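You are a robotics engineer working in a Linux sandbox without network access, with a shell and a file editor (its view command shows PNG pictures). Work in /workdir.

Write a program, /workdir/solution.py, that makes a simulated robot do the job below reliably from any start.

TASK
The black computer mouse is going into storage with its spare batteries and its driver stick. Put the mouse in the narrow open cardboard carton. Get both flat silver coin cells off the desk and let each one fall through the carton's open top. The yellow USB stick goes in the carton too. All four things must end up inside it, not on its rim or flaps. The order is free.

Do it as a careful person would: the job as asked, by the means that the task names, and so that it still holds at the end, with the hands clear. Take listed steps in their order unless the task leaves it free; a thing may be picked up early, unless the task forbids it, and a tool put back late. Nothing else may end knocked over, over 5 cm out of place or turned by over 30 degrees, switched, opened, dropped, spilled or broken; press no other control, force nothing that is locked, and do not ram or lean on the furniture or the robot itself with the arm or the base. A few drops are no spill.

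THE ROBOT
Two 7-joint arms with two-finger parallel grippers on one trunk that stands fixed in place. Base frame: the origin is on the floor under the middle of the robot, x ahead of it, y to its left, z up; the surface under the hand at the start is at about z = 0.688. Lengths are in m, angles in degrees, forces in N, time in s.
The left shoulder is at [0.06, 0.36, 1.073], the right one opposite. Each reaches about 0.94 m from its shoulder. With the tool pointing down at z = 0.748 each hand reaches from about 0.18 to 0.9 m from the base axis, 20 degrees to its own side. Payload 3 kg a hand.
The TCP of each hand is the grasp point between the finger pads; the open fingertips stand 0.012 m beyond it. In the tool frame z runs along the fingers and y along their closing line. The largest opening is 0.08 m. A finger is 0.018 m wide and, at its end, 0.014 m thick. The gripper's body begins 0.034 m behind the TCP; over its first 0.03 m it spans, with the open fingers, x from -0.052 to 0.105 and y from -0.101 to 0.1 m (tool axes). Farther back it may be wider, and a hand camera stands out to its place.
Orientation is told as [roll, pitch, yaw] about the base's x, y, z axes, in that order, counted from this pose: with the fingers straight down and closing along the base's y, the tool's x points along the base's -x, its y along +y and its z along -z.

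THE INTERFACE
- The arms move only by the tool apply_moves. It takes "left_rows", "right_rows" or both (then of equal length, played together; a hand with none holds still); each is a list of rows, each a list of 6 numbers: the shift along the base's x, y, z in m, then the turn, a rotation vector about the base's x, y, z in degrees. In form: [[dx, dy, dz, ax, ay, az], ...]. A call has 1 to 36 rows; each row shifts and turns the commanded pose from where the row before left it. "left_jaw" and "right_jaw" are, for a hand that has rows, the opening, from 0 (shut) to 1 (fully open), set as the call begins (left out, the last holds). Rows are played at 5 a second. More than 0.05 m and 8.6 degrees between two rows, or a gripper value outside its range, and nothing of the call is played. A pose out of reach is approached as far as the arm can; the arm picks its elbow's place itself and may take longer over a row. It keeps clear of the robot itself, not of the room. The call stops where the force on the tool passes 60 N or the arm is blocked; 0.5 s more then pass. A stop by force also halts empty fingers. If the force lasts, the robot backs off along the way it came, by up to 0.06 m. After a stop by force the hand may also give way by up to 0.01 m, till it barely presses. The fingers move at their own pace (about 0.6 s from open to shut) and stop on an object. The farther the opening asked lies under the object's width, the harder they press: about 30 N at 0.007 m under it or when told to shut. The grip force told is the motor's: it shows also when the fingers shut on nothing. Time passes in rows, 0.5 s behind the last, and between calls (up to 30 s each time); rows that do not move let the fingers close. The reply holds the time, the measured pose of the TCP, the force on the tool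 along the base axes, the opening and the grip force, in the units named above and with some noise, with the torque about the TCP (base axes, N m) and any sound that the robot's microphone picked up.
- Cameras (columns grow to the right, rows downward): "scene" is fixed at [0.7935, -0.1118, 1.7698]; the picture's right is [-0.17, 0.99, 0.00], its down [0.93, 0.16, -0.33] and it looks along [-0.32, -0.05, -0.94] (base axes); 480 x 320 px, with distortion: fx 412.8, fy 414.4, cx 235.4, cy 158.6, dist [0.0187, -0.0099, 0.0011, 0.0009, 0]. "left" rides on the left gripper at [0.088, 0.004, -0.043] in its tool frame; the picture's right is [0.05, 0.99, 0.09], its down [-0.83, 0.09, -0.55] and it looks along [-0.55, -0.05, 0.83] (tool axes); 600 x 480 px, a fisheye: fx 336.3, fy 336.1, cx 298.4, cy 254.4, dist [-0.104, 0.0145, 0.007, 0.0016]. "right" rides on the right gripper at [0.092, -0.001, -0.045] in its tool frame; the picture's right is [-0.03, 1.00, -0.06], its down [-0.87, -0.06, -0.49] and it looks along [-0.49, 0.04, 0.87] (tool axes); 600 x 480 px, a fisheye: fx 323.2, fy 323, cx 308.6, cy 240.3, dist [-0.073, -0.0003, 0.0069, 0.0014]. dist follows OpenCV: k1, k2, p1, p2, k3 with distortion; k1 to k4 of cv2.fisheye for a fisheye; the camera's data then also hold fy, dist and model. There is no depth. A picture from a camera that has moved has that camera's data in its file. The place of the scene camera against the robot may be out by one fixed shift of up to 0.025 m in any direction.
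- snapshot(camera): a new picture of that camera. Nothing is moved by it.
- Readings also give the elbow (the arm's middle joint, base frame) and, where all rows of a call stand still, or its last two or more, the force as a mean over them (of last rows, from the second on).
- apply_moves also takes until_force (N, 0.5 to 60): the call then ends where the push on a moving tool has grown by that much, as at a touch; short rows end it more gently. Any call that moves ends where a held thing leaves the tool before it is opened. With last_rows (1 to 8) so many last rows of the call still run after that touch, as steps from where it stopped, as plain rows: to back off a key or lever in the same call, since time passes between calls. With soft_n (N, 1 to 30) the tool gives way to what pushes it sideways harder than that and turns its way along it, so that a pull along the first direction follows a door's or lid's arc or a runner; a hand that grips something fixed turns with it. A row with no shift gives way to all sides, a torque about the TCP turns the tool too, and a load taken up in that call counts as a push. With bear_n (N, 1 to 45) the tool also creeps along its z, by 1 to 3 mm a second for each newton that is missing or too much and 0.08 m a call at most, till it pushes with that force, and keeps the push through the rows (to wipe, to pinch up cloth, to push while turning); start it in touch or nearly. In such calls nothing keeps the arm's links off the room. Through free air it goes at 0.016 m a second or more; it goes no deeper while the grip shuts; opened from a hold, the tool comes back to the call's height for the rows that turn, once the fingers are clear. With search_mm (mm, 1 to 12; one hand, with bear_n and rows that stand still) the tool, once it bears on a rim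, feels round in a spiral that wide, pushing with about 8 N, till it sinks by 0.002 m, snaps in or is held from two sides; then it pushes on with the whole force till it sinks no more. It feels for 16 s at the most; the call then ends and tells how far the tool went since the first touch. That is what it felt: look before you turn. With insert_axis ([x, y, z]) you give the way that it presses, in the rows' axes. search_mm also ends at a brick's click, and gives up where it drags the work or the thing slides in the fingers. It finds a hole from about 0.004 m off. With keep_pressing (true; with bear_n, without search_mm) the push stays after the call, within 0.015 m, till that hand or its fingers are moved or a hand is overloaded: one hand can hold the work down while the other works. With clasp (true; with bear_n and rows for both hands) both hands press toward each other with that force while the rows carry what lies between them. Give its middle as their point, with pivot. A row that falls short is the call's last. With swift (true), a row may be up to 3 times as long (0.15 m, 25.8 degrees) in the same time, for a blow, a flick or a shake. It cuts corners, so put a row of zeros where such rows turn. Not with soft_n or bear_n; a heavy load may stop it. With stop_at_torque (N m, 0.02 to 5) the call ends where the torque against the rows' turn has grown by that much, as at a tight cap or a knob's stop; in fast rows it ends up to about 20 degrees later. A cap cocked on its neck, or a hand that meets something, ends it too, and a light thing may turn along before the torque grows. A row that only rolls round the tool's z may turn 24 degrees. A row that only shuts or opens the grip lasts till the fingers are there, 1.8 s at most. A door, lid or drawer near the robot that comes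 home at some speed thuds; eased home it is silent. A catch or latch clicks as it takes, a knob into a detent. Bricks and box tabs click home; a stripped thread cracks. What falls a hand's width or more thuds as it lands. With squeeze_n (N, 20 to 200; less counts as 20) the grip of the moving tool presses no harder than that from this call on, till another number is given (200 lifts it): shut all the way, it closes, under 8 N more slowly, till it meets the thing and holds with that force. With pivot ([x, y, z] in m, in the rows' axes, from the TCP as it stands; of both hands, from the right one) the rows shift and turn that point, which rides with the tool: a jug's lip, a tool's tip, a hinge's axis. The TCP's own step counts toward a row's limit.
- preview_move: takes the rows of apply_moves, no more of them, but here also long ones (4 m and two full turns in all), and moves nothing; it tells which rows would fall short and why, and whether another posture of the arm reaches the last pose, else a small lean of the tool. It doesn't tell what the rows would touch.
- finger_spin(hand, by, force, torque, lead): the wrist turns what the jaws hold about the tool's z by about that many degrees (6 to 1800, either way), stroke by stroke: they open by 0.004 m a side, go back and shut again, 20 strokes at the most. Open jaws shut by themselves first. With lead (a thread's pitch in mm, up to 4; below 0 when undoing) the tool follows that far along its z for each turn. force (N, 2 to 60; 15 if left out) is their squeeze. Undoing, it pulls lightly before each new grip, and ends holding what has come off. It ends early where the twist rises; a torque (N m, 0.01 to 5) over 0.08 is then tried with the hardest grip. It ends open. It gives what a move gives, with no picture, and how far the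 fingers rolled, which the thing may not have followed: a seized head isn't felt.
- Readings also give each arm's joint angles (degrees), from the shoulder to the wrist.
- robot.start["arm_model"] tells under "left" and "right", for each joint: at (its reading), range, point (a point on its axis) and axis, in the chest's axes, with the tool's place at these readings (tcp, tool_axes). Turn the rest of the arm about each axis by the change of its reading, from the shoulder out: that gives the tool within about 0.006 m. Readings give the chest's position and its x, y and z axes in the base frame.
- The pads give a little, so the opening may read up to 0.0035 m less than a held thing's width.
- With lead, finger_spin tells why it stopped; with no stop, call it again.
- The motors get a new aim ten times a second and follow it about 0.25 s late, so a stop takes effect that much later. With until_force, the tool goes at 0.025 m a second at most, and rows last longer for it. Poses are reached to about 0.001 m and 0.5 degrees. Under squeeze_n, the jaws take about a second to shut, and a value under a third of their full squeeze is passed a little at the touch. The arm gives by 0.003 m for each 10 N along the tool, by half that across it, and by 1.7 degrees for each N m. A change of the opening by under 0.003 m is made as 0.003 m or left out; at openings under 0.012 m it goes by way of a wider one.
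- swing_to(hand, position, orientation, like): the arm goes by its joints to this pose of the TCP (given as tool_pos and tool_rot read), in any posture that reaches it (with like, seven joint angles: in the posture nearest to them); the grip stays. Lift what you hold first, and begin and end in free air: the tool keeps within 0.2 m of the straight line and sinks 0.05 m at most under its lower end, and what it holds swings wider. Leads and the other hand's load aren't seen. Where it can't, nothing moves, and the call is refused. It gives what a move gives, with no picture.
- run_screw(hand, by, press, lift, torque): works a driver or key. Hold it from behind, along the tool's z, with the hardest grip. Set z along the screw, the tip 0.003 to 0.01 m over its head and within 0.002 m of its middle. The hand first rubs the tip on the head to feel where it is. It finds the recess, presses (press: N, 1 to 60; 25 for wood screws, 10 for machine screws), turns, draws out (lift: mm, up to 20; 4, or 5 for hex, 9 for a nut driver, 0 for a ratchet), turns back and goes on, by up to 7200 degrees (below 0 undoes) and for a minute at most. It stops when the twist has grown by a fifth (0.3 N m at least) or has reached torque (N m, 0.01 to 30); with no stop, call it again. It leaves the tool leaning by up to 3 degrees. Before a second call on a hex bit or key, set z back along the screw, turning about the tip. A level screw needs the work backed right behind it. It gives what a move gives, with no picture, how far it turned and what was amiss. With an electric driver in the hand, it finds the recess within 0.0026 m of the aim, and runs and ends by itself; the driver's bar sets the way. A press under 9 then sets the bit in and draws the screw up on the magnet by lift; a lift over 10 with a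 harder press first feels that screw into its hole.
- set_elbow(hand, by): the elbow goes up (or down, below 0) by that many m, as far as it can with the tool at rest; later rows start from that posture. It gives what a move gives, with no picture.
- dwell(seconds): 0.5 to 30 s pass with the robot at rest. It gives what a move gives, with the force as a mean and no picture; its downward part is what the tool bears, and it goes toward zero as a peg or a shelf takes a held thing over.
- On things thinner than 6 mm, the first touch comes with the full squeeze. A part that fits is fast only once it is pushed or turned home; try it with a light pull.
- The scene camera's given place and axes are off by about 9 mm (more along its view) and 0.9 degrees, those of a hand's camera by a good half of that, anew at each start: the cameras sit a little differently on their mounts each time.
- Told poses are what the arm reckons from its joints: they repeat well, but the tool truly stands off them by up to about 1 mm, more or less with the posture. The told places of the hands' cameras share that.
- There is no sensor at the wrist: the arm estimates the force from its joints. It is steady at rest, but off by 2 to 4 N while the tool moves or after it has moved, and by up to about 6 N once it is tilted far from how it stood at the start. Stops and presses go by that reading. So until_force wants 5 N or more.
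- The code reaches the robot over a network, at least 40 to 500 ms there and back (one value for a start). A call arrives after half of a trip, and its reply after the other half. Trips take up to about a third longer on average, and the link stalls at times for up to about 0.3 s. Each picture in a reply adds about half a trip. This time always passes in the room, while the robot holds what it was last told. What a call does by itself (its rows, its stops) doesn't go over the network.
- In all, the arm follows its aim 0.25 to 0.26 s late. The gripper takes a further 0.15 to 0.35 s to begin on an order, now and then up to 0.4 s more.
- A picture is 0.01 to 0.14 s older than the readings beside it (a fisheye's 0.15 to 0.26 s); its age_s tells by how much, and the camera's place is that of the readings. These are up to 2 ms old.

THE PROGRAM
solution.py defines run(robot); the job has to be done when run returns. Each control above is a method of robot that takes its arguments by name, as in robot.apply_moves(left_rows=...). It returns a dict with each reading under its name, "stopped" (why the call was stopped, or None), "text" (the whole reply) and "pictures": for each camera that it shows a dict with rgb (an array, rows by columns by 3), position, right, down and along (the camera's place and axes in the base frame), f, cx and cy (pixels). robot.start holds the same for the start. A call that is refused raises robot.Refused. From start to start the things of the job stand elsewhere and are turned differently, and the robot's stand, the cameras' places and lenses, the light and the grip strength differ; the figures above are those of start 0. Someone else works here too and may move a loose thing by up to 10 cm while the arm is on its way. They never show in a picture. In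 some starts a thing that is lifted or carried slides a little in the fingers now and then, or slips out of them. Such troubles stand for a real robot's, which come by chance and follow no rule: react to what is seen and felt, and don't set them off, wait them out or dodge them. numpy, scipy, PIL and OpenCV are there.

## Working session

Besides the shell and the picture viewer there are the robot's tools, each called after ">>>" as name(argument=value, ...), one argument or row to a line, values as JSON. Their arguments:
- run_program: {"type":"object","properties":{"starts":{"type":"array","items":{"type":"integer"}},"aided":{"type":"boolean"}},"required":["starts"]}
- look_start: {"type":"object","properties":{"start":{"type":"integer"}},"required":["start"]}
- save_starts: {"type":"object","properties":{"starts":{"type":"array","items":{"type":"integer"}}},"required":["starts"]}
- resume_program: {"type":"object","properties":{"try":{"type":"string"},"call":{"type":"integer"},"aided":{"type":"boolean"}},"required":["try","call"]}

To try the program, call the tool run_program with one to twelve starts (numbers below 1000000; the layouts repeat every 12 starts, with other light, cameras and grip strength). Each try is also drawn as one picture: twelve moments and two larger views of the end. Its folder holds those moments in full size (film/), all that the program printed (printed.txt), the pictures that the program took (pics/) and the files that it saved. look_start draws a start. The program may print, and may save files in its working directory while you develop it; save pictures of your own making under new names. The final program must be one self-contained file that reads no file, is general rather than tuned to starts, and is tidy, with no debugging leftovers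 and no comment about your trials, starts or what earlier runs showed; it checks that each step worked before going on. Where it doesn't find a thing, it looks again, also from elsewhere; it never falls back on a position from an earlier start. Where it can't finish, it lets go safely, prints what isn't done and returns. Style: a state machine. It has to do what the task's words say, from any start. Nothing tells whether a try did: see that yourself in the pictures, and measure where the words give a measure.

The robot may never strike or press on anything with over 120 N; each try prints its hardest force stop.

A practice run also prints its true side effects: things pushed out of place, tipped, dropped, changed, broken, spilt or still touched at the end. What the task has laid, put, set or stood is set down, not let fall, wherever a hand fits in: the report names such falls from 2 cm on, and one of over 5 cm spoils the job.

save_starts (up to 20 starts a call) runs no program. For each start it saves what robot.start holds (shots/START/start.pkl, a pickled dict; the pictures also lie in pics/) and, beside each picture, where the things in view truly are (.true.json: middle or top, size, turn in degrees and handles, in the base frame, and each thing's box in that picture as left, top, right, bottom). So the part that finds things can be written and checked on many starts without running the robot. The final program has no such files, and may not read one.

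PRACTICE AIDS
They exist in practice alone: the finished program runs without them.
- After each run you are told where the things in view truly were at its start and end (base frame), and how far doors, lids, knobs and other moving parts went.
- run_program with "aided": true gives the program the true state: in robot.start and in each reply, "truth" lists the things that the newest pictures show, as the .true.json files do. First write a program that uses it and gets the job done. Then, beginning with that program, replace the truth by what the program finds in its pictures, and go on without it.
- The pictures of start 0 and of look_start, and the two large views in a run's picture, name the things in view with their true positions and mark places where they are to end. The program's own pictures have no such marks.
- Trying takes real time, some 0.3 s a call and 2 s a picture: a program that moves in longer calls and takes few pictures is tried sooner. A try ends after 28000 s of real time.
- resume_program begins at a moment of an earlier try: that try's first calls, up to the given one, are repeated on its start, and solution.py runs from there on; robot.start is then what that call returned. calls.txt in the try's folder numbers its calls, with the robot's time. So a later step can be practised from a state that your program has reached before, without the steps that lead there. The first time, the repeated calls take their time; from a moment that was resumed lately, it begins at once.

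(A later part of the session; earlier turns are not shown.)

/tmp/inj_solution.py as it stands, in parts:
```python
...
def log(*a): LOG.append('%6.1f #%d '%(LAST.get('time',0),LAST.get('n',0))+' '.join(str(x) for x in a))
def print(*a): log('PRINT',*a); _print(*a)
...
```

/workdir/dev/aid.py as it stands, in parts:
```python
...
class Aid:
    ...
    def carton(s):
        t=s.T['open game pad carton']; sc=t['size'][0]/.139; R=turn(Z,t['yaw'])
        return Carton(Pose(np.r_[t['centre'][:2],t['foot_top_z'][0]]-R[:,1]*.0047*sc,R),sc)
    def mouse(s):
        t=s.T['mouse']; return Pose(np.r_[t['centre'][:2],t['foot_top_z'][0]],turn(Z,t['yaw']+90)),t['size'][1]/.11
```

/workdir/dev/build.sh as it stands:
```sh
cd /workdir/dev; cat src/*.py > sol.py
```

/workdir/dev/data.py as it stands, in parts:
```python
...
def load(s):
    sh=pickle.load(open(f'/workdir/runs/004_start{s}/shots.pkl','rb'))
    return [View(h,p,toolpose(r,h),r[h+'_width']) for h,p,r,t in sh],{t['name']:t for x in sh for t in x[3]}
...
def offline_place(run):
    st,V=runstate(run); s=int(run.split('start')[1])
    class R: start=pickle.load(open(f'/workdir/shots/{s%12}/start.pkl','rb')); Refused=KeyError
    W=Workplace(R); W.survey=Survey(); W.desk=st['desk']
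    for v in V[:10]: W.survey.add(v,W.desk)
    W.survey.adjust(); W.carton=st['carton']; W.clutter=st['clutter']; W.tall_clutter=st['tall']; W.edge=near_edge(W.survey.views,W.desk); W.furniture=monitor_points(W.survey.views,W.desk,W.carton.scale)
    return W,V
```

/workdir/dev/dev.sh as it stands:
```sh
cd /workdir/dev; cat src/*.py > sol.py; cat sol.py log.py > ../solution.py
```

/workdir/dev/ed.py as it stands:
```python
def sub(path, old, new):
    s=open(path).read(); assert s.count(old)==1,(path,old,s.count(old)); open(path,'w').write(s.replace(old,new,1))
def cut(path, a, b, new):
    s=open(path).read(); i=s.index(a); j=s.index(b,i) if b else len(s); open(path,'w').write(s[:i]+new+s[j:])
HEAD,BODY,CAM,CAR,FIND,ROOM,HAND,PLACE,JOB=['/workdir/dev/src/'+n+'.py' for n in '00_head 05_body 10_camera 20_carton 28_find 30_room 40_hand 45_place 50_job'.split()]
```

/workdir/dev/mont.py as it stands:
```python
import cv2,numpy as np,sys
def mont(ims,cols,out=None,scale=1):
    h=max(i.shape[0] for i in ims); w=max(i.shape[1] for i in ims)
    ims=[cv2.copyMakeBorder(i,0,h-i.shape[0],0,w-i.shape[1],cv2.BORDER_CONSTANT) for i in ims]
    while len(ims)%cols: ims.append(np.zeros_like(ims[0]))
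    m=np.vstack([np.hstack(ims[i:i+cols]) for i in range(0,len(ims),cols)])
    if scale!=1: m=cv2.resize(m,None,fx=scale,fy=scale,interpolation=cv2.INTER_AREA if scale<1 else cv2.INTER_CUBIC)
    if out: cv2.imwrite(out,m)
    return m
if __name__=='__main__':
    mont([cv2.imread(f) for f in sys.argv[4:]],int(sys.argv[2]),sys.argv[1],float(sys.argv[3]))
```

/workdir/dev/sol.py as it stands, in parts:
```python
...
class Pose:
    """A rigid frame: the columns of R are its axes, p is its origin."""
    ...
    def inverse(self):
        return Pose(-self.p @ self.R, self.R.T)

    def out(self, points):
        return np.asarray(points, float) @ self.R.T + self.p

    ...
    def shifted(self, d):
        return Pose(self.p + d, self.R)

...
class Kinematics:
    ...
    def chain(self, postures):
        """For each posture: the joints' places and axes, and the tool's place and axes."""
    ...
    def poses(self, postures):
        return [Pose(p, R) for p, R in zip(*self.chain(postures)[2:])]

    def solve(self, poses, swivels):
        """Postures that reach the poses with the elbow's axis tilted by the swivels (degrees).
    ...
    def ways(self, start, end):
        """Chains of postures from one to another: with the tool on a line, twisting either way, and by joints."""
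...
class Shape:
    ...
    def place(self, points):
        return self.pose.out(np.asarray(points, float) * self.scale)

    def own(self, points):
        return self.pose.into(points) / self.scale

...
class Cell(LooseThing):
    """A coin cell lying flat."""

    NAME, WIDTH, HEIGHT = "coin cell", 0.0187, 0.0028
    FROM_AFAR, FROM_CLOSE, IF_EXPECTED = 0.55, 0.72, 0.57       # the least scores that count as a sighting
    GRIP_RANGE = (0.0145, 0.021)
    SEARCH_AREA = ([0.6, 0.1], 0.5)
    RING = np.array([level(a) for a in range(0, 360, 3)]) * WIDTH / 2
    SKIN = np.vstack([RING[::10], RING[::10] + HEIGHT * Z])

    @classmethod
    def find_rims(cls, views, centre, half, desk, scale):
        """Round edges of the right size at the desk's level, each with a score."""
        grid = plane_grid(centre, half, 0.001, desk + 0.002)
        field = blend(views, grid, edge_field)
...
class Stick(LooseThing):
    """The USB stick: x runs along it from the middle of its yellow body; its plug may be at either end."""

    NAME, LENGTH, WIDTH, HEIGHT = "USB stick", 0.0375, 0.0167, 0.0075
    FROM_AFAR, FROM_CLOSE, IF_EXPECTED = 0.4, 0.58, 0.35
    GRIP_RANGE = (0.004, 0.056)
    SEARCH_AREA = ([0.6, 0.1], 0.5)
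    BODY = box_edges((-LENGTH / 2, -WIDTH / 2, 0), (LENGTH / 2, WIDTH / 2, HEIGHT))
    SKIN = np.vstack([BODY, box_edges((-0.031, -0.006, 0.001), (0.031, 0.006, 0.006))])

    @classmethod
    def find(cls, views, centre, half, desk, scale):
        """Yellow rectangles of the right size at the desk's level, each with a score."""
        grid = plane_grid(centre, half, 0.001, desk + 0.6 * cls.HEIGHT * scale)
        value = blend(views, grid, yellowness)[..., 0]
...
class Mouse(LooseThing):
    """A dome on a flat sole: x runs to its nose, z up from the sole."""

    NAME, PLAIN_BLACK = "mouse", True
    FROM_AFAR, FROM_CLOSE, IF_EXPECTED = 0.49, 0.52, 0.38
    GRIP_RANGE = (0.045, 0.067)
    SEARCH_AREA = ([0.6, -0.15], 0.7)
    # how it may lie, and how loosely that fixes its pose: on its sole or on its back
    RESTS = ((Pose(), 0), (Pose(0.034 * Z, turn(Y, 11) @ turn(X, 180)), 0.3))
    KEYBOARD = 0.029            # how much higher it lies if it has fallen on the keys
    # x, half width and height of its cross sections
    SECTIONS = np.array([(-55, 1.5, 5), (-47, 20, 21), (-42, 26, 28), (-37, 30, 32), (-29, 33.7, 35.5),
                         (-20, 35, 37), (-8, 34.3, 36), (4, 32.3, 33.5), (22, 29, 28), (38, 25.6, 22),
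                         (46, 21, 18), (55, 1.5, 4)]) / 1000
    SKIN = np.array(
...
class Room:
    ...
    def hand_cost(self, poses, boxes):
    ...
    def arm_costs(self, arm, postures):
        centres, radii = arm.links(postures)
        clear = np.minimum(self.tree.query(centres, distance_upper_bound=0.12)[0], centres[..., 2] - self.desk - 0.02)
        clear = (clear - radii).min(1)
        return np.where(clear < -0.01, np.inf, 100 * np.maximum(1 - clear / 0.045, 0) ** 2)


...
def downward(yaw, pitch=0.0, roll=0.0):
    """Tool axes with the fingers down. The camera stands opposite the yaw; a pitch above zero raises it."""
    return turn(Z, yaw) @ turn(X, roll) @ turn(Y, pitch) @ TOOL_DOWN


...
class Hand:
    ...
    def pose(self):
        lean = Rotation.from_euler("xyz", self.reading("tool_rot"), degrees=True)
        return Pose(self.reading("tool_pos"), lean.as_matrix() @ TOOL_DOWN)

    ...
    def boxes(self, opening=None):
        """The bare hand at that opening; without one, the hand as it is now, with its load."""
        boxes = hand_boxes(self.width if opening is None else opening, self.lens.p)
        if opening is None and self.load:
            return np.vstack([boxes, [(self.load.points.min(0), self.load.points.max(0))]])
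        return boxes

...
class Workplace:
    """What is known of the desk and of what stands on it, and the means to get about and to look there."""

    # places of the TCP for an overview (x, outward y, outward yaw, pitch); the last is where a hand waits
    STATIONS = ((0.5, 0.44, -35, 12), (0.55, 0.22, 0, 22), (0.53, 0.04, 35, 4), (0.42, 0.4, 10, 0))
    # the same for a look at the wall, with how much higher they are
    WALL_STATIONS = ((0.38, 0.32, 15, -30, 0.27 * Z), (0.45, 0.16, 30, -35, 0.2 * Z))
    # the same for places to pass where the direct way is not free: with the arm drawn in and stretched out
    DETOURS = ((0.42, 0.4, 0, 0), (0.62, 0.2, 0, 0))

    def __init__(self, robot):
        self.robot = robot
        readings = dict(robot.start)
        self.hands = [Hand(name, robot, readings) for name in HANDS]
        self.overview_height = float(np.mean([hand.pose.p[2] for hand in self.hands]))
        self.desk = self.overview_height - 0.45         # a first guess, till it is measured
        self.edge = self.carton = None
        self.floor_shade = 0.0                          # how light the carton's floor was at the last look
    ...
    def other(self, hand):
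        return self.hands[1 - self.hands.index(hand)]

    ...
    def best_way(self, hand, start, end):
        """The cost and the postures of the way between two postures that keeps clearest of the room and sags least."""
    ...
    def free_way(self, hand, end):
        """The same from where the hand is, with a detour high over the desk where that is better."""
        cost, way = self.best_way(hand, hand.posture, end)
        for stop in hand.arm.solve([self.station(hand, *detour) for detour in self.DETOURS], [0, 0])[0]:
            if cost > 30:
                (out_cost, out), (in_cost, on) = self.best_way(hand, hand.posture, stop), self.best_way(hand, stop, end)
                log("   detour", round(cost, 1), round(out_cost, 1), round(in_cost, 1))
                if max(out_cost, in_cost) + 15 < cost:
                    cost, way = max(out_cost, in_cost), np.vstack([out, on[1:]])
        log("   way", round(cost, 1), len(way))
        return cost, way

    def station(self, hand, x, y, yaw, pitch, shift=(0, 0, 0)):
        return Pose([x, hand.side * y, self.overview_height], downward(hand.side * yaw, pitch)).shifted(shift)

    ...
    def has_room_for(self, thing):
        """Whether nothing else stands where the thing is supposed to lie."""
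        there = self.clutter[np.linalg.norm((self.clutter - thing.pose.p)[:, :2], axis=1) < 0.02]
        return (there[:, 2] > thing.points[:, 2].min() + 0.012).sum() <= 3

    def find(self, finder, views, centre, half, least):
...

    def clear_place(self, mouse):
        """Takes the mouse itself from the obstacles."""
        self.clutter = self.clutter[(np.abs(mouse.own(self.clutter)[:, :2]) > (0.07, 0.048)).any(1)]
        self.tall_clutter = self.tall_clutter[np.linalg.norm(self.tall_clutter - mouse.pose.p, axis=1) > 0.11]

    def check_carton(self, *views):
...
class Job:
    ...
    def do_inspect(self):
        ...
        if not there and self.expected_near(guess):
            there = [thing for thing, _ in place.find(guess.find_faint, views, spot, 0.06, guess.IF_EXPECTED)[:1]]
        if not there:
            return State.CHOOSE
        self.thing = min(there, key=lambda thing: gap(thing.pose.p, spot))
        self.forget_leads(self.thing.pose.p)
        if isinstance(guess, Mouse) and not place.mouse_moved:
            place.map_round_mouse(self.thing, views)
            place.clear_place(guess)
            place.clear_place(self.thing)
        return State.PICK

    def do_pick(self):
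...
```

```bash
cd /workdir; cat > dev/t45.py <<'E'
import re,glob,pickle,numpy as np,os
tot=0;n=0
for f in sorted(glob.glob('runs/*/log.txt')):
    L=open(f).read().split('\n'); run=f.split('/')[1]
    desk=None
    for l in L[:8]:
        m=re.search(r'TRUE [OC] \[(.*?)\]',l)
        if m: desk=eval(m.group(1))[2]-.001
    if desk is None: continue
    inj='INJ' in '\n'.join(L) or 'inject' in '\n'.join(L)
    for i,l in enumerate(L):
        if 'PRINT' in l and 'mouse slipped' in l:
            j=max(k for k in range(i) if re.search(r'(swing|apply|dwell) [lr] ',L[k]))
            m=re.search(r'(swing|apply|dwell) ([lr]) \[(.*?)\] \[(.*?)\]',L[j]); p=np.array(eval(m.group(3)))
            t0=float(l.split()[0]); last=None
            for k in range(j,min(len(L),i+25)):
                mm=re.search(r'TRUE M \[(.*?)\] (\S+) (\d+)',L[k])
                if mm and float(L[k].split()[0])<t0+25: last=(np.array(eval(mm.group(1))),mm.group(3))
            print(run,'inj' if inj else '   ',l.split('PRINT')[1][:10],m.group(1),m.group(2),np.round(p[:2],2),'h',round(p[2]-desk,2),m.group(4),'->',None if last is None else (np.round(last[0][:2]-p[:2],2),round(last[0][2]-desk,2),last[1]))
E
python3 dev/t45.py; cat dev/src/05_body.py | sed -n 30,135p
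```

```text
018_start9      pick: the apply r [ 0.55 -0.48] h 0.06 0, 0, 7 -> (array([-0.02,  0.  ]), np.float64(0.02), '0')
019_start26      pick: the apply r [ 0.7  -0.35] h 0.11 0, -8, 11 -> (array([-0.01,  0.  ]), np.float64(0.02), '0')
019_start28      release:  swing l [0.61 0.15] h 0.37 14, -21, -134 -> (array([ 0.05, -0.12]), np.float64(0.02), '169')
020_start27 inj  hand_over apply l [0.58 0.28] h 0.26 0, 25, -90 -> None
020_start27 inj  hand_over apply l [0.58 0.37] h 0.27 0, -45, -90 -> None
020_start28 inj  hand_over apply l [0.62 0.08] h 0.25 0, 19, -90 -> None
020_start28 inj  hand_over apply l [0.57 0.16] h 0.3 0, -45, -66 -> None
020_start29 inj  hand_over apply l [ 0.65 -0.  ] h 0.25 1, 21, -65 -> None
020_start29 inj  hand_over apply l [0.62 0.07] h 0.29 0, -45, -65 -> None
020_start7 inj  hand_over swing r [ 0.66 -0.02] h 0.32 0, -45, 90 -> (array([0.  , 0.05]), np.float64(0.02), '0')
022_start27 inj  hand_over apply l [0.58 0.34] h 0.3 0, -45, -90 -> None
022_start28 inj  hand_over apply l [0.66 0.13] h 0.33 0, -45, -90 -> None
022_start7 inj  pick: the apply r [ 0.62 -0.65] h 0.19 0, 0, 7 -> (array([0.01, 0.  ]), np.float64(0.02), '0')
022_start7 inj  pick: the apply r [ 0.65 -0.65] h 0.39 0, 0, 6 -> (array([-0.09, -0.04]), np.float64(0.02), '168')
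024_start27 inj  hand_over apply l [0.58 0.34] h 0.3 0, -45, -89 -> None
024_start28 inj  hand_over apply l [0.62 0.13] h 0.33 0, -45, -90 -> None
024_start28 inj  hand_over apply l [0.62 0.08] h 0.26 0, 19, -90 -> None
024_start7 inj  hand_over apply l [0.66 0.02] h 0.28 0, -45, -90 -> None
024_start7 inj  hand_over apply l [0.66 0.  ] h 0.26 0, -32, -90 -> (array([0.  , 0.04]), np.float64(0.02), '0')
025_start53 inj  hand_over apply r [0.63 0.16] h 0.21 0, 0, -56 -> (array([-0.26, -0.2 ]), np.float64(-0.71), '169')
025_start58 inj  hand_over apply r [0.56 0.23] h 0.2 0, 0, -49 -> (array([-0.05, -0.28]), np.float64(-0.7), '0')
026_start48 inj  hand_over apply r [ 0.66 -0.37] h 0.32 0, -8, 21 -> None
026_start52 inj  hand_over apply r [ 0.58 -0.2 ] h 0.35 0, -9, 27 -> None
026_start53 inj  hand_over apply r [ 0.65 -0.23] h 0.26 0, -14, 48 -> None
026_start58 inj  hand_over apply r [ 0.71 -0.11] h 0.3 0, 0, 24 -> None
027_start48 inj  hand_over apply r [ 0.66 -0.35] h 0.32 0, -8, 22 -> None
027_start48 inj  pick: the apply r [ 0.66 -0.35] h 0.19 1, 1, 22 -> None
027_start51 inj  hand_over apply r [0.52 0.1 ] h 0.31 0, -6, 63 -> None
027_start51 inj  pick: the apply r [0.53 0.1 ] h 0.25 0, 1, 59 -> None
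027_start52 inj  hand_over apply r [ 0.58 -0.23] h 0.35 0, -9, 27 -> None
027_start52 inj  pick: the apply r [ 0.59 -0.23] h 0.26 1, -1, 24 -> None
027_start55 inj  hand_over apply r [ 0.67 -0.38] h 0.28 0, -7, 47 -> None
027_start55 inj  pick: the apply r [ 0.66 -0.38] h 0.29 0, -2, 42 -> None
028_start61      pick: the apply r [ 0.51 -0.58] h 0.09 0, 0, 1 -> None
028_start65      pick: the apply r [ 0.69 -0.56] h 0.06 0, 0, 15 -> None
030_start73      pick: the apply r [ 0.51 -0.58] h 0.06 0, 0, 1 -> None
031_start78      release:  swing l [0.49 0.38] h 0.47 2, 9, -42 -> (array([ 0.1 , -0.06]), np.float64(0.02), '169')
031_start78      hand_over apply r [0.46 0.23] h 0.17 0, -53, 90 -> (array([0.01, 0.04]), np.float64(0.02), '169')
031_start78      release:  swing l [0.45 0.38] h 0.39 -14, -22, -53 -> (array([-0.52,  0.32]), np.float64(-0.78), '0')
031_start79      hand_over apply r [ 0.62 -0.06] h 0.26 0, -45, 90 -> (array([-0.01, -0.07]), np.float64(0.02), '173')
031_start79      pick: the apply l [ 0.62 -0.1 ] h 0.39 0, 0, -63 -> (array([0.07, 0.  ]), np.float64(0.02), '169')
    return np.array(list(itertools.product(*zip(low, high))))


def lattice(low, high, spacing):
    """Points all through a box."""
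    axes = [np.linspace(a, b, 2 + int((b - a) / spacing)) for a, b in zip(low, high)]
    return np.array(list(itertools.product(*axes)))


def box_edges(low, high):
    """Points along the four edges of a box that run in x."""
    corners = box_corners(low, high)
    return np.linspace(corners[:4], corners[4:], 9).reshape(-1, 3)


def box_faces(low, high):
    """The outlines of a box's six faces, finely enough divided for a fisheye."""
    corners = box_corners(low, high)
    t = np.linspace(0, 1, 12, endpoint=False)[None, :, None]
    for face in ((0, 1, 3, 2), (4, 5, 7, 6), (0, 1, 5, 4), (2, 3, 7, 6), (0, 2, 6, 4), (1, 3, 7, 5)):
        a = corners[list(face)]
        yield (a[:, None] * (1 - t) + np.roll(a, -1, 0)[:, None] * t).reshape(-1, 3)


class Kinematics:
    """The model of one arm. Postures are rows of seven joint angles in degrees."""

    SEED = np.array([0.0, 25.0, 0.0, 100.0, 0.0, 60.0, 0.0])

    def __init__(self, model, chest):
        self.at, self.range = np.array(model["at"], float), np.array(model["range"], float)
        self.points, self.axes = chest.out(model["point"]), unit(model["axis"]) @ chest.R.T
        self.tool = chest @ Pose(model["tcp"], Rotation.from_matrix(np.transpose(model["tool_axes"])).as_matrix())
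        self.shoulder = self.points[0]

    def chain(self, postures):
        """For each posture: the joints' places and axes, and the tool's place and axes."""
        R, shift = np.tile(np.eye(3), (len(postures), 1, 1)), np.zeros((len(postures), 3))
        points, axes = [], []
        for point, axis, change in zip(self.points, self.axes, (postures - self.at).T):
            points.append(R @ point + shift)
            axes.append(R @ axis)
            R = R @ Rotation.from_rotvec(np.outer(change, axis), degrees=True).as_matrix()
            shift = points[-1] - R @ point
        return np.stack(points, 1), np.stack(axes, 1), R @ self.tool.p + shift, R @ self.tool.R

    def poses(self, postures):
        return [Pose(p, R) for p, R in zip(*self.chain(postures)[2:])]

    def solve(self, poses, swivels):
        """Postures that reach the poses with the elbow's axis tilted by the swivels (degrees).

        Also gives by how many degrees each keeps off the joint limits; below zero it fails."""
        p, R = np.array([pose.p for pose in poses]), np.array([pose.R for pose in poses])
        q = np.tile(self.SEED, (len(p), 1))
        q[:, 0] = np.degrees(np.arctan2(*(p - self.shoulder).T[1::-1])) * np.sign(self.axes[0, 2])
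        _, axes, _, now = self.chain(q)
        q[:, 6] = (Rotation.from_matrix(R @ now.transpose(0, 2, 1)).as_rotvec(degrees=True) * axes[:, 6]).sum(1)
        for _ in range(22):
            points, axes, tcp, now = self.chain(q)
            error = np.c_[3 * (p - tcp), Rotation.from_matrix(R @ now.transpose(0, 2, 1)).as_rotvec(),
                          np.sin(np.radians(swivels)) - axes[:, 3, 2]]
            tilt = np.cross(axes, axes[:, 3:4])[..., 2:] * (np.arange(7) < 3)[:, None]
            J = np.concatenate([3 * np.cross(axes, tcp[:, None] - points), axes, tilt], 2)
            step = np.linalg.solve(J @ J.transpose(0, 2, 1) + 1e-3 * np.eye(7), J @ error[..., None])[..., 0]
            q += np.degrees(step) / np.maximum(1, np.abs(step).max(1, keepdims=True) / 0.4)
            q[:, :6] = np.clip(q[:, :6], *self.range[:6].T)
        middle = self.range[6].mean()
        q[:, 6] = middle + wrap(q[:, 6] - middle)
        room = np.minimum(q - self.range[:, 0], self.range[:, 1] - q).min(1)
        return q, np.where(np.abs(error[:, :6]).max(1) < 0.002, room, -1.0)

    def ways(self, start, end):
        """Chains of postures from one to another: with the tool on a line, twisting either way, and by joints."""
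        _, axes, p, R = self.chain(np.array([start, end]))
        swivels = np.degrees(np.arcsin(axes[:, 3, 2]))
        hinge = np.cross(*R[:, :, 2])
        tilt = np.degrees(np.arctan2(np.linalg.norm(hinge), np.dot(*R[:, :, 2])))
        least = heading(R[1, :, 0] @ turn(hinge, tilt) @ R[0])
        for twist in (least, least - np.copysign(360, least)):
            count = 2 + int(max(np.linalg.norm(p[1] - p[0]) / 0.3, tilt / 45, abs(twist) / 60, np.ptp(swivels) / 30))
            poses = [Pose(p[0] + share * (p[1] - p[0]), turn(hinge, share * tilt) @ R[0] @ turn(Z, share * twist))
                     for share in np.linspace(0, 1, count)]
            postures, spare = self.solve(poses, np.linspace(*swivels, count))
            postures[[0, -1]] = start, end
            if spare[1:-1].min(initial=1) > 0 and np.abs(np.diff(postures[:, 3:], axis=0)).max() < 100:
                yield postures
        yield np.linspace(start, end, 2 + int(np.abs(end - start).max() / 60))

    def links(self, postures):
        """The arm from the elbow to the flange as balls: their centres for each posture, and their radii."""
        points, axes, tcp, R = self.chain(postures)
        elbow, wrist, back = points[:, 3], points[:, 4], -R[:, :, 2]
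        forearm = axes[:, 4] * np.sign(self.axes[4] @ (self.points[4] - self.points[3]))
        side = -axes[:, 5]
        centres, radii = [], []
        for a, b, radius, count in ((tcp + 0.14 * back, tcp + 0.235 * back, 0.048, 4),
                                    (wrist, wrist + 0.085 * side, 0.052, 3),
                                    (wrist + 0.1 * side, wrist - 0.17 * forearm + 0.075 * side, 0.037, 6),
                                    (wrist - 0.2 * forearm, wrist - 0.33 * forearm, 0.066, 4),
                                    (elbow - 0.05 * axes[:, 3], elbow + 0.05 * axes[:, 3], 0.07, 2)):
            centres += list(np.linspace(a, b, count))
            radii += [radius] * count
        return np.stack(centres, 1), np.array(radii)
```

```bash
cd /workdir; for r in runs/031*; do echo $r; grep "== \|detour" $r/log.txt | grep -B1 detour | grep -v "^--" | cut -c1-60 | awk '{printf "%s %s %s %s | ", $3,$4,$5,$6} END{print ""}'; done; cat dev/t41.py
```

```text
runs/031_start66
== do_pick   | detour inf 0.0 223.4 | detour 223.4 0.0 28.0 | == do_hand_over   | detour 118.5 inf 0.0 | detour 118.5 26.6 0.0 | 
runs/031_start77

runs/031_start78
== do_pick   | detour 161.7 0.0 200.3 | detour 161.7 0.0 11.3 | == do_hand_over   | detour 118.1 287.2 0.0 | detour 118.1 9.3 0.0 | == do_release   | detour inf 0.0 11.5 | == do_pick   | detour 55.9 0.0 65.9 | detour 55.9 0.0 55.9 | == do_release   | detour inf 0.0 10.1 | 
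runs/031_start79

runs/031_start80
== do_search   | detour 53.0 0.0 56.7 | detour 53.0 0.0 0.0 | == do_pick   | detour 65.0 0.0 81.6 | detour 65.0 0.0 0.0 | 
runs/031_start81
== do_pick   | detour 83.9 0.0 136.9 | detour 83.9 0.0 35.3 | 
from data import *
import re,sol
W,V=offline_place('030_start66'); h=W.hands[1]; sol.log=print
v=[v for v in V if v.r['n']==204][0]; h.readings.update(v.r)
t=time.time(); c,w=W.free_way(h,np.array([87, 75, -133, 125, 50, 113, -55.])); print(w.round(),time.time()-t)
h.readings['right_joint angles']=[148.9, 36.3, -135.3,125,30,90,-20]; c,w=W.free_way(h,W.hands[1].arm.solve([Pose([.4593,.14,1.126],downward(90,-45))],[0])[0][0]); print(w.round())
for d in sorted(glob.glob('/workdir/runs/0[123]*_start*/log.txt')):
    z={'l':[],'r':[]}
    for l in open(d):
        m=re.search(r'(swing|apply) (\w) \[(\S+), (\S+), (\S+)\]',l)
        if m and m[1]=='swing': z[m[2]].append((float(m[5]),l.split()[1]))
        elif m or 'snap' in l:
            for k in z:
                s=[a for a,_ in z[k]]
                if len(s)>2 and min(s[0],s[-1])-min(s)>.04: print(d.split('/')[3],k,z[k][0][1],np.round(s,2))
                z[k]=z[k][-1:]
            if m: z[m[2]]=[(float(m[5]),l.split()[1])]
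```

```bash
cd /workdir/dev; cat > t46.py <<'E'
from data import *
import re,sol
W,V=offline_place('031_start78'); h=W.hands[0]; sol.log=print
for n,end in ((327,[-44, 28, 66, 85, -25, 85, -194.]),(628,[-41, 28, 64, 83, -25, 85, -194.])):
    v=[v for v in V if v.r['n']==n][0]; h.readings.update(v.r)
    r=[v for v in V if v.r['n']==50 or v.r['n']>40][0].r
    h.readings.update({k:x for k,x in r.items() if k.startswith('right')})
    h.load=Mouse(Pose([.049,0,.026],downward(180,-90)).inverse(),W.carton.scale)
    print(W.carton.top, h.pose.out(h.load.points)[:,2].min(), h.arm.poses(np.array([end]))[0].p)
    print(W.best_way(h,h.posture,np.array(end))[0])
    for dz in (.04,.06,.08,.1):
        q,sp=h.arm.solve([h.pose.shifted(dz*Z)],[0])
        a,b=W.best_way(h,h.posture,q[0]),W.best_way(h,q[0],np.array(end))
        print(dz,sp,a[0],b[0],len(a[1]),len(b[1]))
E
python3 t46.py
```

```text
1.024685854618674 1.026078767837357 [0.6899 0.281  1.1575]
inf
0.04 [37.28] 0.0 inf 2 4
0.06 [39.5171] 0.0 inf 2 4
0.08 [41.8996] 0.0 inf 2 4
0.1 [44.4247] 0.0 inf 2 4
1.024685854618674 1.0259831940499775 [0.6965 0.2711 1.1645]
inf
0.04 [41.8253] 0.0 inf 2 4
0.06 [44.1031] 0.0 inf 2 4
0.08 [46.5274] 0.0 inf 2 4
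0.1 [49.097] 0.0 inf 2 4
```

```bash
cd /workdir/dev; cat >> t46.py <<'E'
room=W.room(W.other(h))
for way in h.arm.ways(h.posture,np.array(end)):
    print(way.round())
    fine=np.linspace(way[:-1],way[1:],6)[1:].transpose(1,0,2).reshape(-1,7)
    for q,p in zip(fine,h.arm.poses(fine)): print(p.p, round(room.hand_cost([p],h.boxes()),1), room.arm_costs(h.arm,q[None]).round(1))
print(W.furniture[W.furniture[:,1]>0].min(0))
E
python3 t46.py | tail -50
```

```text
1.024685854618674 1.026078767837357 [0.6899 0.281  1.1575]
inf
0.04 [37.28] 0.0 inf 2 4
0.06 [39.5171] 0.0 inf 2 4
0.08 [41.8996] 0.0 inf 2 4
0.1 [44.4247] 0.0 inf 2 4
1.024685854618674 1.0259831940499775 [0.6965 0.2711 1.1645]
inf
0.04 [41.8253] 0.0 inf 2 4
0.06 [44.1031] 0.0 inf 2 4
0.08 [46.5274] 0.0 inf 2 4
0.1 [49.097] 0.0 inf 2 4
[[ -19.  -20.   -1.  136.   41.   85. -122.]
 [  30.  -15.  -35.  125.   22.   71. -144.]
 [ -86.   17.   95.  108.   -2.   72. -165.]
 [ -41.   28.   64.   83.  -25.   85. -194.]]
[0.4734 0.3636 1.1301] 0.0 [0.]
[0.4879 0.3586 1.1336] 0.0 [0.]
[0.5039 0.3526 1.1358] 0.0 [0.]
[0.521  0.345  1.1372] 0.0 [0.]
[0.5391 0.3357 1.1382] 0.0 [0.]
[0.5556 0.3267 1.1201] 0.0 [0.]
[0.5726 0.3172 1.0851] 0.6 [0.]
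[0.5883 0.3067 1.0624] inf [0.]
[0.6048 0.2986 1.0794] inf [0.]
[0.6178 0.3034 1.1513] 0.8 [0.]
[0.6325 0.2984 1.1645] 0.0 [0.]
[0.648  0.2935 1.1717] 0.0 [0.]
[0.6641 0.2878 1.1734] 0.0 [0.]
[0.6805 0.2806 1.1706] 0.0 [0.]
[0.6965 0.2711 1.1645] 0.0 [0.]
[[ -19.  -20.   -1.  136.   41.   85. -122.]
 [ -30.    4.   31.  110.    8.   85. -158.]
 [ -41.   28.   64.   83.  -25.   85. -194.]]
[0.4782 0.3623 1.1133] 0.0 [0.]
[0.4977 0.3549 1.1032] 0.0 [0.]
[0.519  0.3455 1.0955] 0.0 [0.]
[0.5419 0.334  1.0906] 0.0 [0.]
[0.5662 0.3207 1.0893] 0.0 [0.]
[0.5916 0.3064 1.0925] 6.0 [0.]
[0.6177 0.2922 1.101 ] inf [0.]
[0.6443 0.2801 1.1157] inf [0.]
[0.6707 0.2722 1.137 ] inf [0.]
[0.6965 0.2711 1.1645] 0.0 [0.]
[0.7373 0.     0.8778]
```

```bash
cd /workdir/dev; cp -r src src_v7; cat > e.py <<'E'
exec(open('ed.py').read())
sub(BODY,'''        yield np.linspace(start, end, 2 + int(np.abs(end - start).max() / 60))
''','''        by_joints = np.linspace(start, end, 2 + int(np.abs(end - start).max() / 45))
        yield self.straightened(by_joints)
        yield by_joints

    def straightened(self, postures):
        """A chain of postures, changed as little as needed to put the tool on a line."""
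        for _ in range(6):
            points, axes, tcp, _ = self.chain(postures)
            J, error = np.cross(axes, tcp[:, None] - points), np.linspace(tcp[0], tcp[-1], len(tcp)) - tcp
            step = np.degrees(error[:, None] @ np.linalg.pinv(J))[:, 0]
            postures = np.clip(postures + np.clip(step, -15, 15), *self.range.T)
        return postures
''')
sub(PLACE,'''        """Whether nothing else stands where the thing is supposed to lie."""
        there = self.clutter[np.linalg.norm((self.clutter - thing.pose.p)[:, :2], axis=1) < 0.02]
        return (there[:, 2] > thing.points[:, 2].min() + 0.012).sum() <= 3
''','''        """Whether nothing else stands where the thing is supposed to lie."""
        there = self.clutter[np.linalg.norm((self.clutter - thing.pose.p)[:, :2], axis=1) < 0.02]
        return (there[:, 2] > thing.points[:, 2].min() + 0.012).sum() <= thing.STRAY_POINTS
''')
sub(PLACE,'''    def clear_place(self, mouse):
        """Takes the mouse itself from the obstacles."""
        self.clutter = self.clutter[(np.abs(mouse.own(self.clutter)[:, :2]) > (0.07, 0.048)).any(1)]
        self.tall_clutter = self.tall_clutter[np.linalg.norm(self.tall_clutter - mouse.pose.p, axis=1) > 0.11]
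''','''    def clear_place(self, thing):
        """Takes a thing itself from the obstacles."""
        self.clutter = self.clutter[(np.abs(thing.own(self.clutter)[:, :2]) > thing.FOOTPRINT).any(1)]
        if isinstance(thing, Mouse):
            self.tall_clutter = self.tall_clutter[np.linalg.norm(self.tall_clutter - thing.pose.p, axis=1) > 0.11]
''')
sub(JOB,'''            place.clear_place(guess)
            place.clear_place(self.thing)
''','''            place.clear_place(guess)
        if not isinstance(guess, Mouse) or not place.mouse_moved:
            place.clear_place(self.thing)
''')
sub(FIND,'''    GRIP_RANGE = (0.0145, 0.021)
''','''    FOOTPRINT, STRAY_POINTS = (0.014, 0.014), 8     # half the patch that it covers; so many raised points may show there
    GRIP_RANGE = (0.0145, 0.021)
''')
sub(FIND,'''    GRIP_RANGE = (0.004, 0.056)
''','''    FOOTPRINT, STRAY_POINTS = (0.034, 0.014), 14
    GRIP_RANGE = (0.004, 0.056)
''')
sub(FIND,'''    GRIP_RANGE = (0.045, 0.067)
''','''    FOOTPRINT, STRAY_POINTS = (0.07, 0.048), 3
    GRIP_RANGE = (0.045, 0.067)
''')
E
python3 e.py; sh build.sh 2>&1 | tail -3; cd /workdir; sh dev/build.sh; cd dev; python3 t46.py | head -14; python3 t41.py | head -20; grep -n "def own" -A4 src/*.py
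```

```text
1.024685854618674 1.026078767837357 [0.6899 0.281  1.1575]
inf
0.04 [37.28] 0.0 inf 2 4
0.06 [39.5171] 0.0 54.204896848915816 2 3
0.08 [41.8996] 0.0 27.808162197603398 2 3
0.1 [44.4247] 0.0 16.10985960854474 2 3
1.024685854618674 1.0259831940499775 [0.6965 0.2711 1.1645]
inf
0.04 [41.8253] 0.0 31.29134366693203 2 3
0.06 [44.1031] 0.0 15.707291819337371 2 3
0.08 [46.5274] 0.0 10.567449474190154 2 3
0.1 [49.097] 0.0 10.000708036362882 2 3
[[ -19.  -20.   -1.  136.   41.   85. -122.]
 [  30.  -15.  -35.  125.   22.   71. -144.]
   way 22.8 4
[[  -5.  -29.    0.  127.   -2.  102.   -5.]
 [  29.  -13.  -43.  114.   19.  121.  -22.]
 [  78.   25. -105.  105.   26.  135.  -38.]
 [  87.   75. -133.  125.   50.  113.  -55.]] 0.0698080062866211
   way 0.0 5
[[ 149.   36. -135.  125.   30.   90.  -20.]
 [ 138.   28. -118.  114.   30.   94.  -35.]
 [ 107.   -5.  -77.  113.   40.   85.  -50.]
 [  74.   -5.  -35.  121.   47.   55.  -66.]
 [  48.    2.    0.  119.   54.   36.  -81.]]
029_start66 r #482 [1.19 1.24 1.28 1.04 0.99 1.2 ]
030_start66 r #202 [1.19 1.24 1.28 1.04 0.99 1.2 ]
src/20_carton.py:95:    def own(self, points):
src/20_carton.py-96-        return self.pose.into(points) / self.scale
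src/20_carton.py-97-
src/20_carton.py-98-    def carried(self, frame):
src/20_carton.py-99-        """The same shape with its pose taken from within the frame to the outside."""
```

```bash
cd /workdir; sed -n '439,580p' runs/031_start78/log.txt | grep -v "way \|swing\|snap" | cut -c1-200; echo; grep -v "way \|swing\|snap" runs/031_start79/log.txt | awk '/mouse slipped/{f=1} f' | cut -c1-170 | head -110
```

```text
 505.1 #332 == do_inspect
 521.4 #348    > find ('mouse', []) 6.0s
 521.4 #348    > find ('mouse_faint', [([0.4198, 0.3649], 174, 0.38)]) 7.5s
 521.4 #348 == do_pick
 521.4 #348    > plan (14, '[0.397, 0.367, 0.823][0, -8, 174]', 0.08, [-1, -35, 0, 132, -1, 91, -187]) 0.1s
 544.7 #356    carton support [0.39]
 548.4 #357   apply l [0.3967, 0.3676, 0.914] [0, -8, 174] w 0.0801 F [-1.4, 1.0, 0.3]  
 549.4 #359    carton support [0.41]
 550.6 #361    track [0.4194 0.3632 0.7969] 176.8 0.53 0.15
 552.9 #362   apply l [0.3965, 0.3658, 0.8581] [0, -8, 174] w 0.0801 F [-0.9, 0.2, 0.7]  
 554.0 #364    track [0.4286 0.3588 0.7966] -179.6 0.42 0.19
 554.0 #364 PRINT pick: the mouse is no longer where it was
 554.0 #364 == do_recover
 558.3 #365   apply l [0.3965, 0.3674, 1.1974] [0, -8, 174] w 0.0801 F [-0.7, -0.2, -0.7]  
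 558.3 #365 == do_choose
 558.3 #365 == do_inspect
 578.9 #383    > find ('mouse', []) 6.3s
 578.9 #383    > find ('mouse_faint', []) 7.6s
 578.9 #383 == do_choose
 578.9 #383 == do_search
 655.0 #431    > find ('mouse', []) 7.6s
 655.0 #431 == do_choose
 655.0 #431 == do_inspect
 691.1 #452    > find ('mouse', []) 5.0s
 691.1 #452    > find ('mouse_faint', [([0.5885, 0.3144], -22, 0.41), ([0.5883, 0.3142], -23, 0.41)]) 8.1s
 691.1 #452 == do_pick

 417.1 #213 PRINT hand_over: the mouse slipped out of the fingers
 417.1 #213 == do_recover
 419.2 #214   apply r [0.6186, -0.061, 1.0966] [0, -45, 90] w 0.0 F [-0.5, -1.5, 0.2]  
 419.2 #214    TRUE M [0.61, -0.132, 0.797] 20.0 173
 419.2 #214 == do_inspect
 453.6 #235    > find ('mouse', []) 5.1s
 453.6 #235    > find ('mouse_faint', []) 6.5s
 453.6 #235 == do_choose
 453.6 #235 == do_search
 557.5 #288    > find ('mouse', []) 8.2s
 557.5 #288 == do_choose
 557.5 #288 == do_inspect
 605.3 #311    > find ('mouse', [([0.6085, -0.1336], -72, 0.53)]) 5.7s
 605.3 #311 == do_pick
 605.3 #311    > plan (0, '[0.615, -0.154, 0.808][-1, 9, -72]', 0.08, [16, 6, 0, 95, 9, 80, 87]) 0.1s
 618.8 #317    carton support [0.49 0.58]
 623.2 #318   apply r [0.6214, -0.1672, 0.8967] [-1, 9, -72] w 0.0796 F [0.5, -1.0, 0.1]  
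 624.5 #320    carton support [0.43]
 626.5 #322    track [ 0.608  -0.1329  0.8134] -72.6 0.3 0.07
 626.5 #322 PRINT pick: the mouse is no longer where it was
 626.5 #322 == do_recover
 630.4 #323   apply r [0.6217, -0.1673, 1.1754] [-1, 9, -72] w 0.0796 F [-0.8, 0.2, -0.9]  
 630.4 #323 == do_choose
 630.4 #323 == do_inspect
 658.4 #342    > find ('mouse', [([0.611, -0.1334], -65, 0.56)]) 5.3s
 658.4 #342 == do_pick
 658.4 #342    > plan (0, '[0.62, -0.153, 0.809][2, 7, -65]', 0.08, [17, 5, 0, 97, 8, 77, 80]) 0.1s
 671.3 #348    carton support [0.47 0.58]
 675.8 #349   apply r [0.623, -0.165, 0.8981] [2, 7, -65] w 0.0796 F [-0.2, -0.7, 1.2]  
 677.1 #351    carton support [0.57]
 679.1 #353    track [ 0.6127 -0.1318  0.8145] -61.6 0.36 0.09
 679.1 #353 PRINT pick: the mouse is no longer where it was
 679.1 #353 == do_recover
 683.0 #354   apply r [0.6213, -0.1653, 1.1758] [2, 7, -65] w 0.0796 F [-1.0, -0.7, -0.6]  
 683.0 #354 == do_choose
 683.0 #354 == do_inspect
 711.0 #373    > find ('mouse', []) 5.5s
 711.0 #373    > find ('mouse_faint', [([0.6087, -0.1311], -70, 0.51), ([0.6115, -0.1331], -64, 0.49), ([0.6087, -0.1333], -72, 0.46), ([0.616, -0.1303], -50, 0.39)]) 7.0
 711.0 #373 == do_pick
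 711.0 #373    > plan (0, '[0.616, -0.15, 0.837][-1, -4, -70]', 0.08, [22, 6, 0, 95, -4, 79, 93]) 0.1s
 731.4 #379    carton support [0.41 0.58]
 735.7 #380   apply r [0.6148, -0.1449, 0.9266] [0, -4, -70] w 0.0796 F [-1.4, -0.1, 1.3]  
 737.1 #382    carton support [0.57]
 739.0 #384    track [ 0.6083 -0.1311  0.8098] -71.1 0.42 0.08
 742.1 #385   apply r [0.6152, -0.1477, 0.8718] [0, -4, -70] w 0.0796 F [0.1, -0.1, -0.6]  
 743.5 #387    track [ 0.6091 -0.1318  0.8098] -72.5 0.44 0.13
 747.4 #388   apply r [0.6158, -0.1508, 0.8364] [-1, -3, -70] w 0.0796 F [0.4, -1.0, 0.4]  
 750.1 #389   apply r [0.6159, -0.1507, 0.8365] [-1, -3, -70] w 0.0 F [0.5, -1.0, 0.4]  
 753.0 #390   apply r [0.6148, -0.151, 0.8365] [-1, -3, -70] w 0.08 F [0.5, 0.6, 0.1]  
 753.0 #390 PRINT pick: the right hand missed the mouse
 753.0 #390 == do_recover
 758.4 #391   apply r [0.6147, -0.1449, 1.1768] [-1, -3, -70] w 0.08 F [0.6, 0.3, -0.7]  
 758.4 #391 == do_choose
 758.4 #391 == do_inspect
 802.1 #415    > find ('mouse', []) 5.5s
 802.1 #415    > find ('mouse_faint', [([0.6117, -0.1323], -63, 0.46), ([0.6088, -0.1328], -72, 0.42), ([0.6095, -0.1308], -69, 0.39)]) 7.6s
 802.1 #415 == do_pick
 802.1 #415    > plan (61, '[0.622, -0.152, 0.809][0, 0, -63]', 0.08, [40, 38, 0, 47, 0, 95, -24]) 0.1s
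 822.8 #421    carton support [0.43 0.39]
 827.3 #422   apply l [0.6162, -0.1041, 0.898] [0, 0, -63] w 0.08 F [0.1, -0.3, -0.4]  
 828.6 #424    carton support [0.32]
 830.5 #426    track [ 0.6131 -0.1324  0.8141] -65.1 0.43 0.09
 834.0 #427   apply l [0.624, -0.1558, 0.8436] [0, 0, -63] w 0.08 F [0.2, 1.2, -0.3]  
 835.4 #429    track [ 0.6153 -0.1302  0.8144] -60.9 0.34 0.09
 839.3 #430   apply l [0.6222, -0.1529, 0.8094] [0, 0, -63] w 0.08 F [0.7, -0.9, -1.7]  
 841.8 #431   apply l [0.6224, -0.1527, 0.8097] [0, 0, -63] w 0.065 F [-0.1, 0.5, -0.5]  
 841.8 #431    TRUE M [0.613, -0.129, 0.797] 21.0 174 ('left', array([24., -1., 12.]), array([25.,  2., 13.]))
 847.2 #432   apply l [0.6156, -0.1035, 1.1719] [0, 0, -63] w 0.0388 F [1.2, 0.9, -1.4] stopped in row 24 (left hand): the held thing left the tool; the commanded pose is
 847.2 #432    TRUE M [0.678, -0.097, 0.796] 94.0 176
 847.2 #432 PRINT pick: the mouse slipped out of the fingers
 847.2 #432 == do_recover
 848.5 #433   apply l [0.6159, -0.1039, 1.1762] [0, 0, -63] w 0.0 F [-0.8, 0.1, -1.4]  
 848.5 #433    TRUE M [0.681, -0.099, 0.793] 92.0 169
 848.5 #433 == do_inspect
 885.8 #455    > find ('mouse', [([0.6843, -0.0997], 3, 0.59)]) 6.1s
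 885.8 #455    > find ('mouse_faint', []) 7.8s
 885.8 #455 == do_choose
 885.8 #455 == do_inspect
 929.0 #474    > find ('mouse', [([0.6852, -0.0996], 2, 0.58)]) 4.6s
 929.0 #474 == do_pick
 929.0 #474    > plan (48, '[0.707, -0.099, 0.808][-1, 4, 2]', 0.08, [21, 45, 0, 35, 1, 105, 19]) 0.1s
 939.7 #479    carton support [0.48 0.43]
 944.1 #480   apply r [0.7261, -0.097, 0.8952] [-1, 4, 2] w 0.08 F [0.7, 1.2, -1.0]  
 945.5 #482    carton support [0.56]
 947.4 #484    track [ 0.6854 -0.0986  0.8151] 2.5 0.69 0.09
 950.5 #485   apply r [0.7135, -0.0973, 0.8424] [-1, 4, 2] w 0.08 F [1.4, 0.1, 0.8]  
 951.8 #487    track [ 0.6854 -0.098   0.8154] 2.6 0.56 0.12
 955.7 #488   apply r [0.7067, -0.0984, 0.808] [-1, 4, 2] w 0.08 F [-0.1, -0.1, 0.7]  
 958.2 #489   apply r [0.7068, -0.0984, 0.8082] [-1, 4, 2] w 0.0694 F [-0.1, -0.2, 0.6]  
 963.9 #490   apply r [0.7264, -0.0974, 1.1765] [-1, 4, 2] w 0.0688 F [0.7, 0.9, -2.5]  
 963.9 #490 == do_hand_over
 963.9 #490    meeting 38 0 0 [ 0.66   -0.0093  0.1688] 90
 972.0 #493   apply r [0.6601, -0.1305, 1.0061] [0, -53, 90] w 0.0688 F [-0.5, -0.7, -0.4]  
 974.4 #494   apply r [0.6591, -0.0431, 0.9416] [0, -53, 90] w 0.0688 F [0.9, 0.1, -0.9]  
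 980.9 #497   apply l [0.6599, 0.0472, 1.0024] [0, -45, -90] w 0.0796 F [1.1, 0.8, -1.2]  
 982.9 #498   apply l [0.6599, 0.0257, 0.9806] [0, -45, -90] w 0.0796 F [1.0, 0.5, -0.5]  
 986.2 #502    refit [ 0.6596 -0.0451  0.9103] 131 [25.  0.  2.] 0.61 8 0.39
 990.8 #503   apply l [0.6594, 0.0088, 0.9699] [0, -41, -88] w 0.0796 F [2.8, 2.0, -0.7]  
 993.5 #504   apply l [0.6599, -0.0112, 0.9479] [-1, -41, -89] w 0.0796 F [2.2, 2.0, -0.7]  
 996.1 #505   apply l [0.6602, -0.011, 0.9479] [-1, -41, -89] w 0.0568 F [2.9, 1.5, -0.9]  
 998.6 #506   apply r [0.6598, -0.0433, 0.9415] [0, -53, 90] w 0.0798 F [1.0, -0.3, -1.5]  
1001.9 #507   apply r [0.6595, -0.1298, 1.096] [0, -53, 90] w 0.0798 F [-1.0, 1.3, -1.0]  
1005.2 #508   apply l [0.6594, 0.0473, 1.0955] [0, -45, -90] w 0.0568 F [-0.3, 0.0, -2.4]  
1008.5 #512    refit [0.6585 0.0116 1.0598] 135 [50.  1. 21.] 0.63 11 0.43
1008.5 #512 == do_release
1014.6 #514    > plan (202, '[0.846, -0.007, 0.969][-23, 0, 76]', 0.066, [26, 45, 0, 51, -5, 61, 104]) 0.3s
1026.2 #521    carton support [0.39 0.39]
1026.2 #521    refit [ 0.8337 -0.0008  1.0724] 87 [51.  1. 26.] 0.7 4 0.39
1026.2 #521 PRINT release: the mouse has shifted in the fingers
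1026.2 #521 == do_recover
```

```bash
cd /workdir/dev; cat > e.py <<'E'
exec(open('ed.py').read())
sub(PLACE,'''        for stop in hand.arm.solve([self.station(hand, *detour) for detour in self.DETOURS], [0, 0])[0]:
            if cost > 30:
''','''        stops = [hand.pose.shifted(0.1 * Z)] + [self.station(hand, *detour) for detour in self.DETOURS]
        for stop, spare in zip(*hand.arm.solve(stops, np.zeros(len(stops)))):
            if cost > 30 and spare > 0:
''')
sub(PLACE,'''    # the same for places to pass where the direct way is not free: with the arm drawn in and stretched out
    DETOURS = ((0.42, 0.4, 0, 0), (0.62, 0.2, 0, 0))
''','''    # the same for places to pass where the direct way is not free: with the arm stretched out and drawn in
    DETOURS = ((0.62, 0.2, 0, 0), (0.42, 0.4, 0, 0))
''')
E
python3 e.py; cd /workdir; sh dev/build.sh; cd dev; cat >> t46.py <<'E'
c,w=W.free_way(h,np.array(end)); print(w.round(), [p.p.round(2) for p in h.arm.poses(w)])
E
python3 t46.py | tail -8; cd ..; sh dev/dev.sh
```

```text
[0.6965 0.2711 1.1645] 0.0 [0.]
[0.7373 0.     0.8778]
   detour inf 0.0 10.0
   way 10.0 4
[[ -19.  -20.   -1.  136.   41.   85. -122.]
 [ -22.  -23.   -0.  125.   41.   97. -114.]
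 [ -31.   -1.   32.  100.    8.   91. -154.]
 [ -41.   28.   64.   83.  -25.   85. -194.]] [array([0.46, 0.37, 1.13]), array([0.46, 0.37, 1.22]), array([0.58, 0.32, 1.19]), array([0.7 , 0.27, 1.16])]
```

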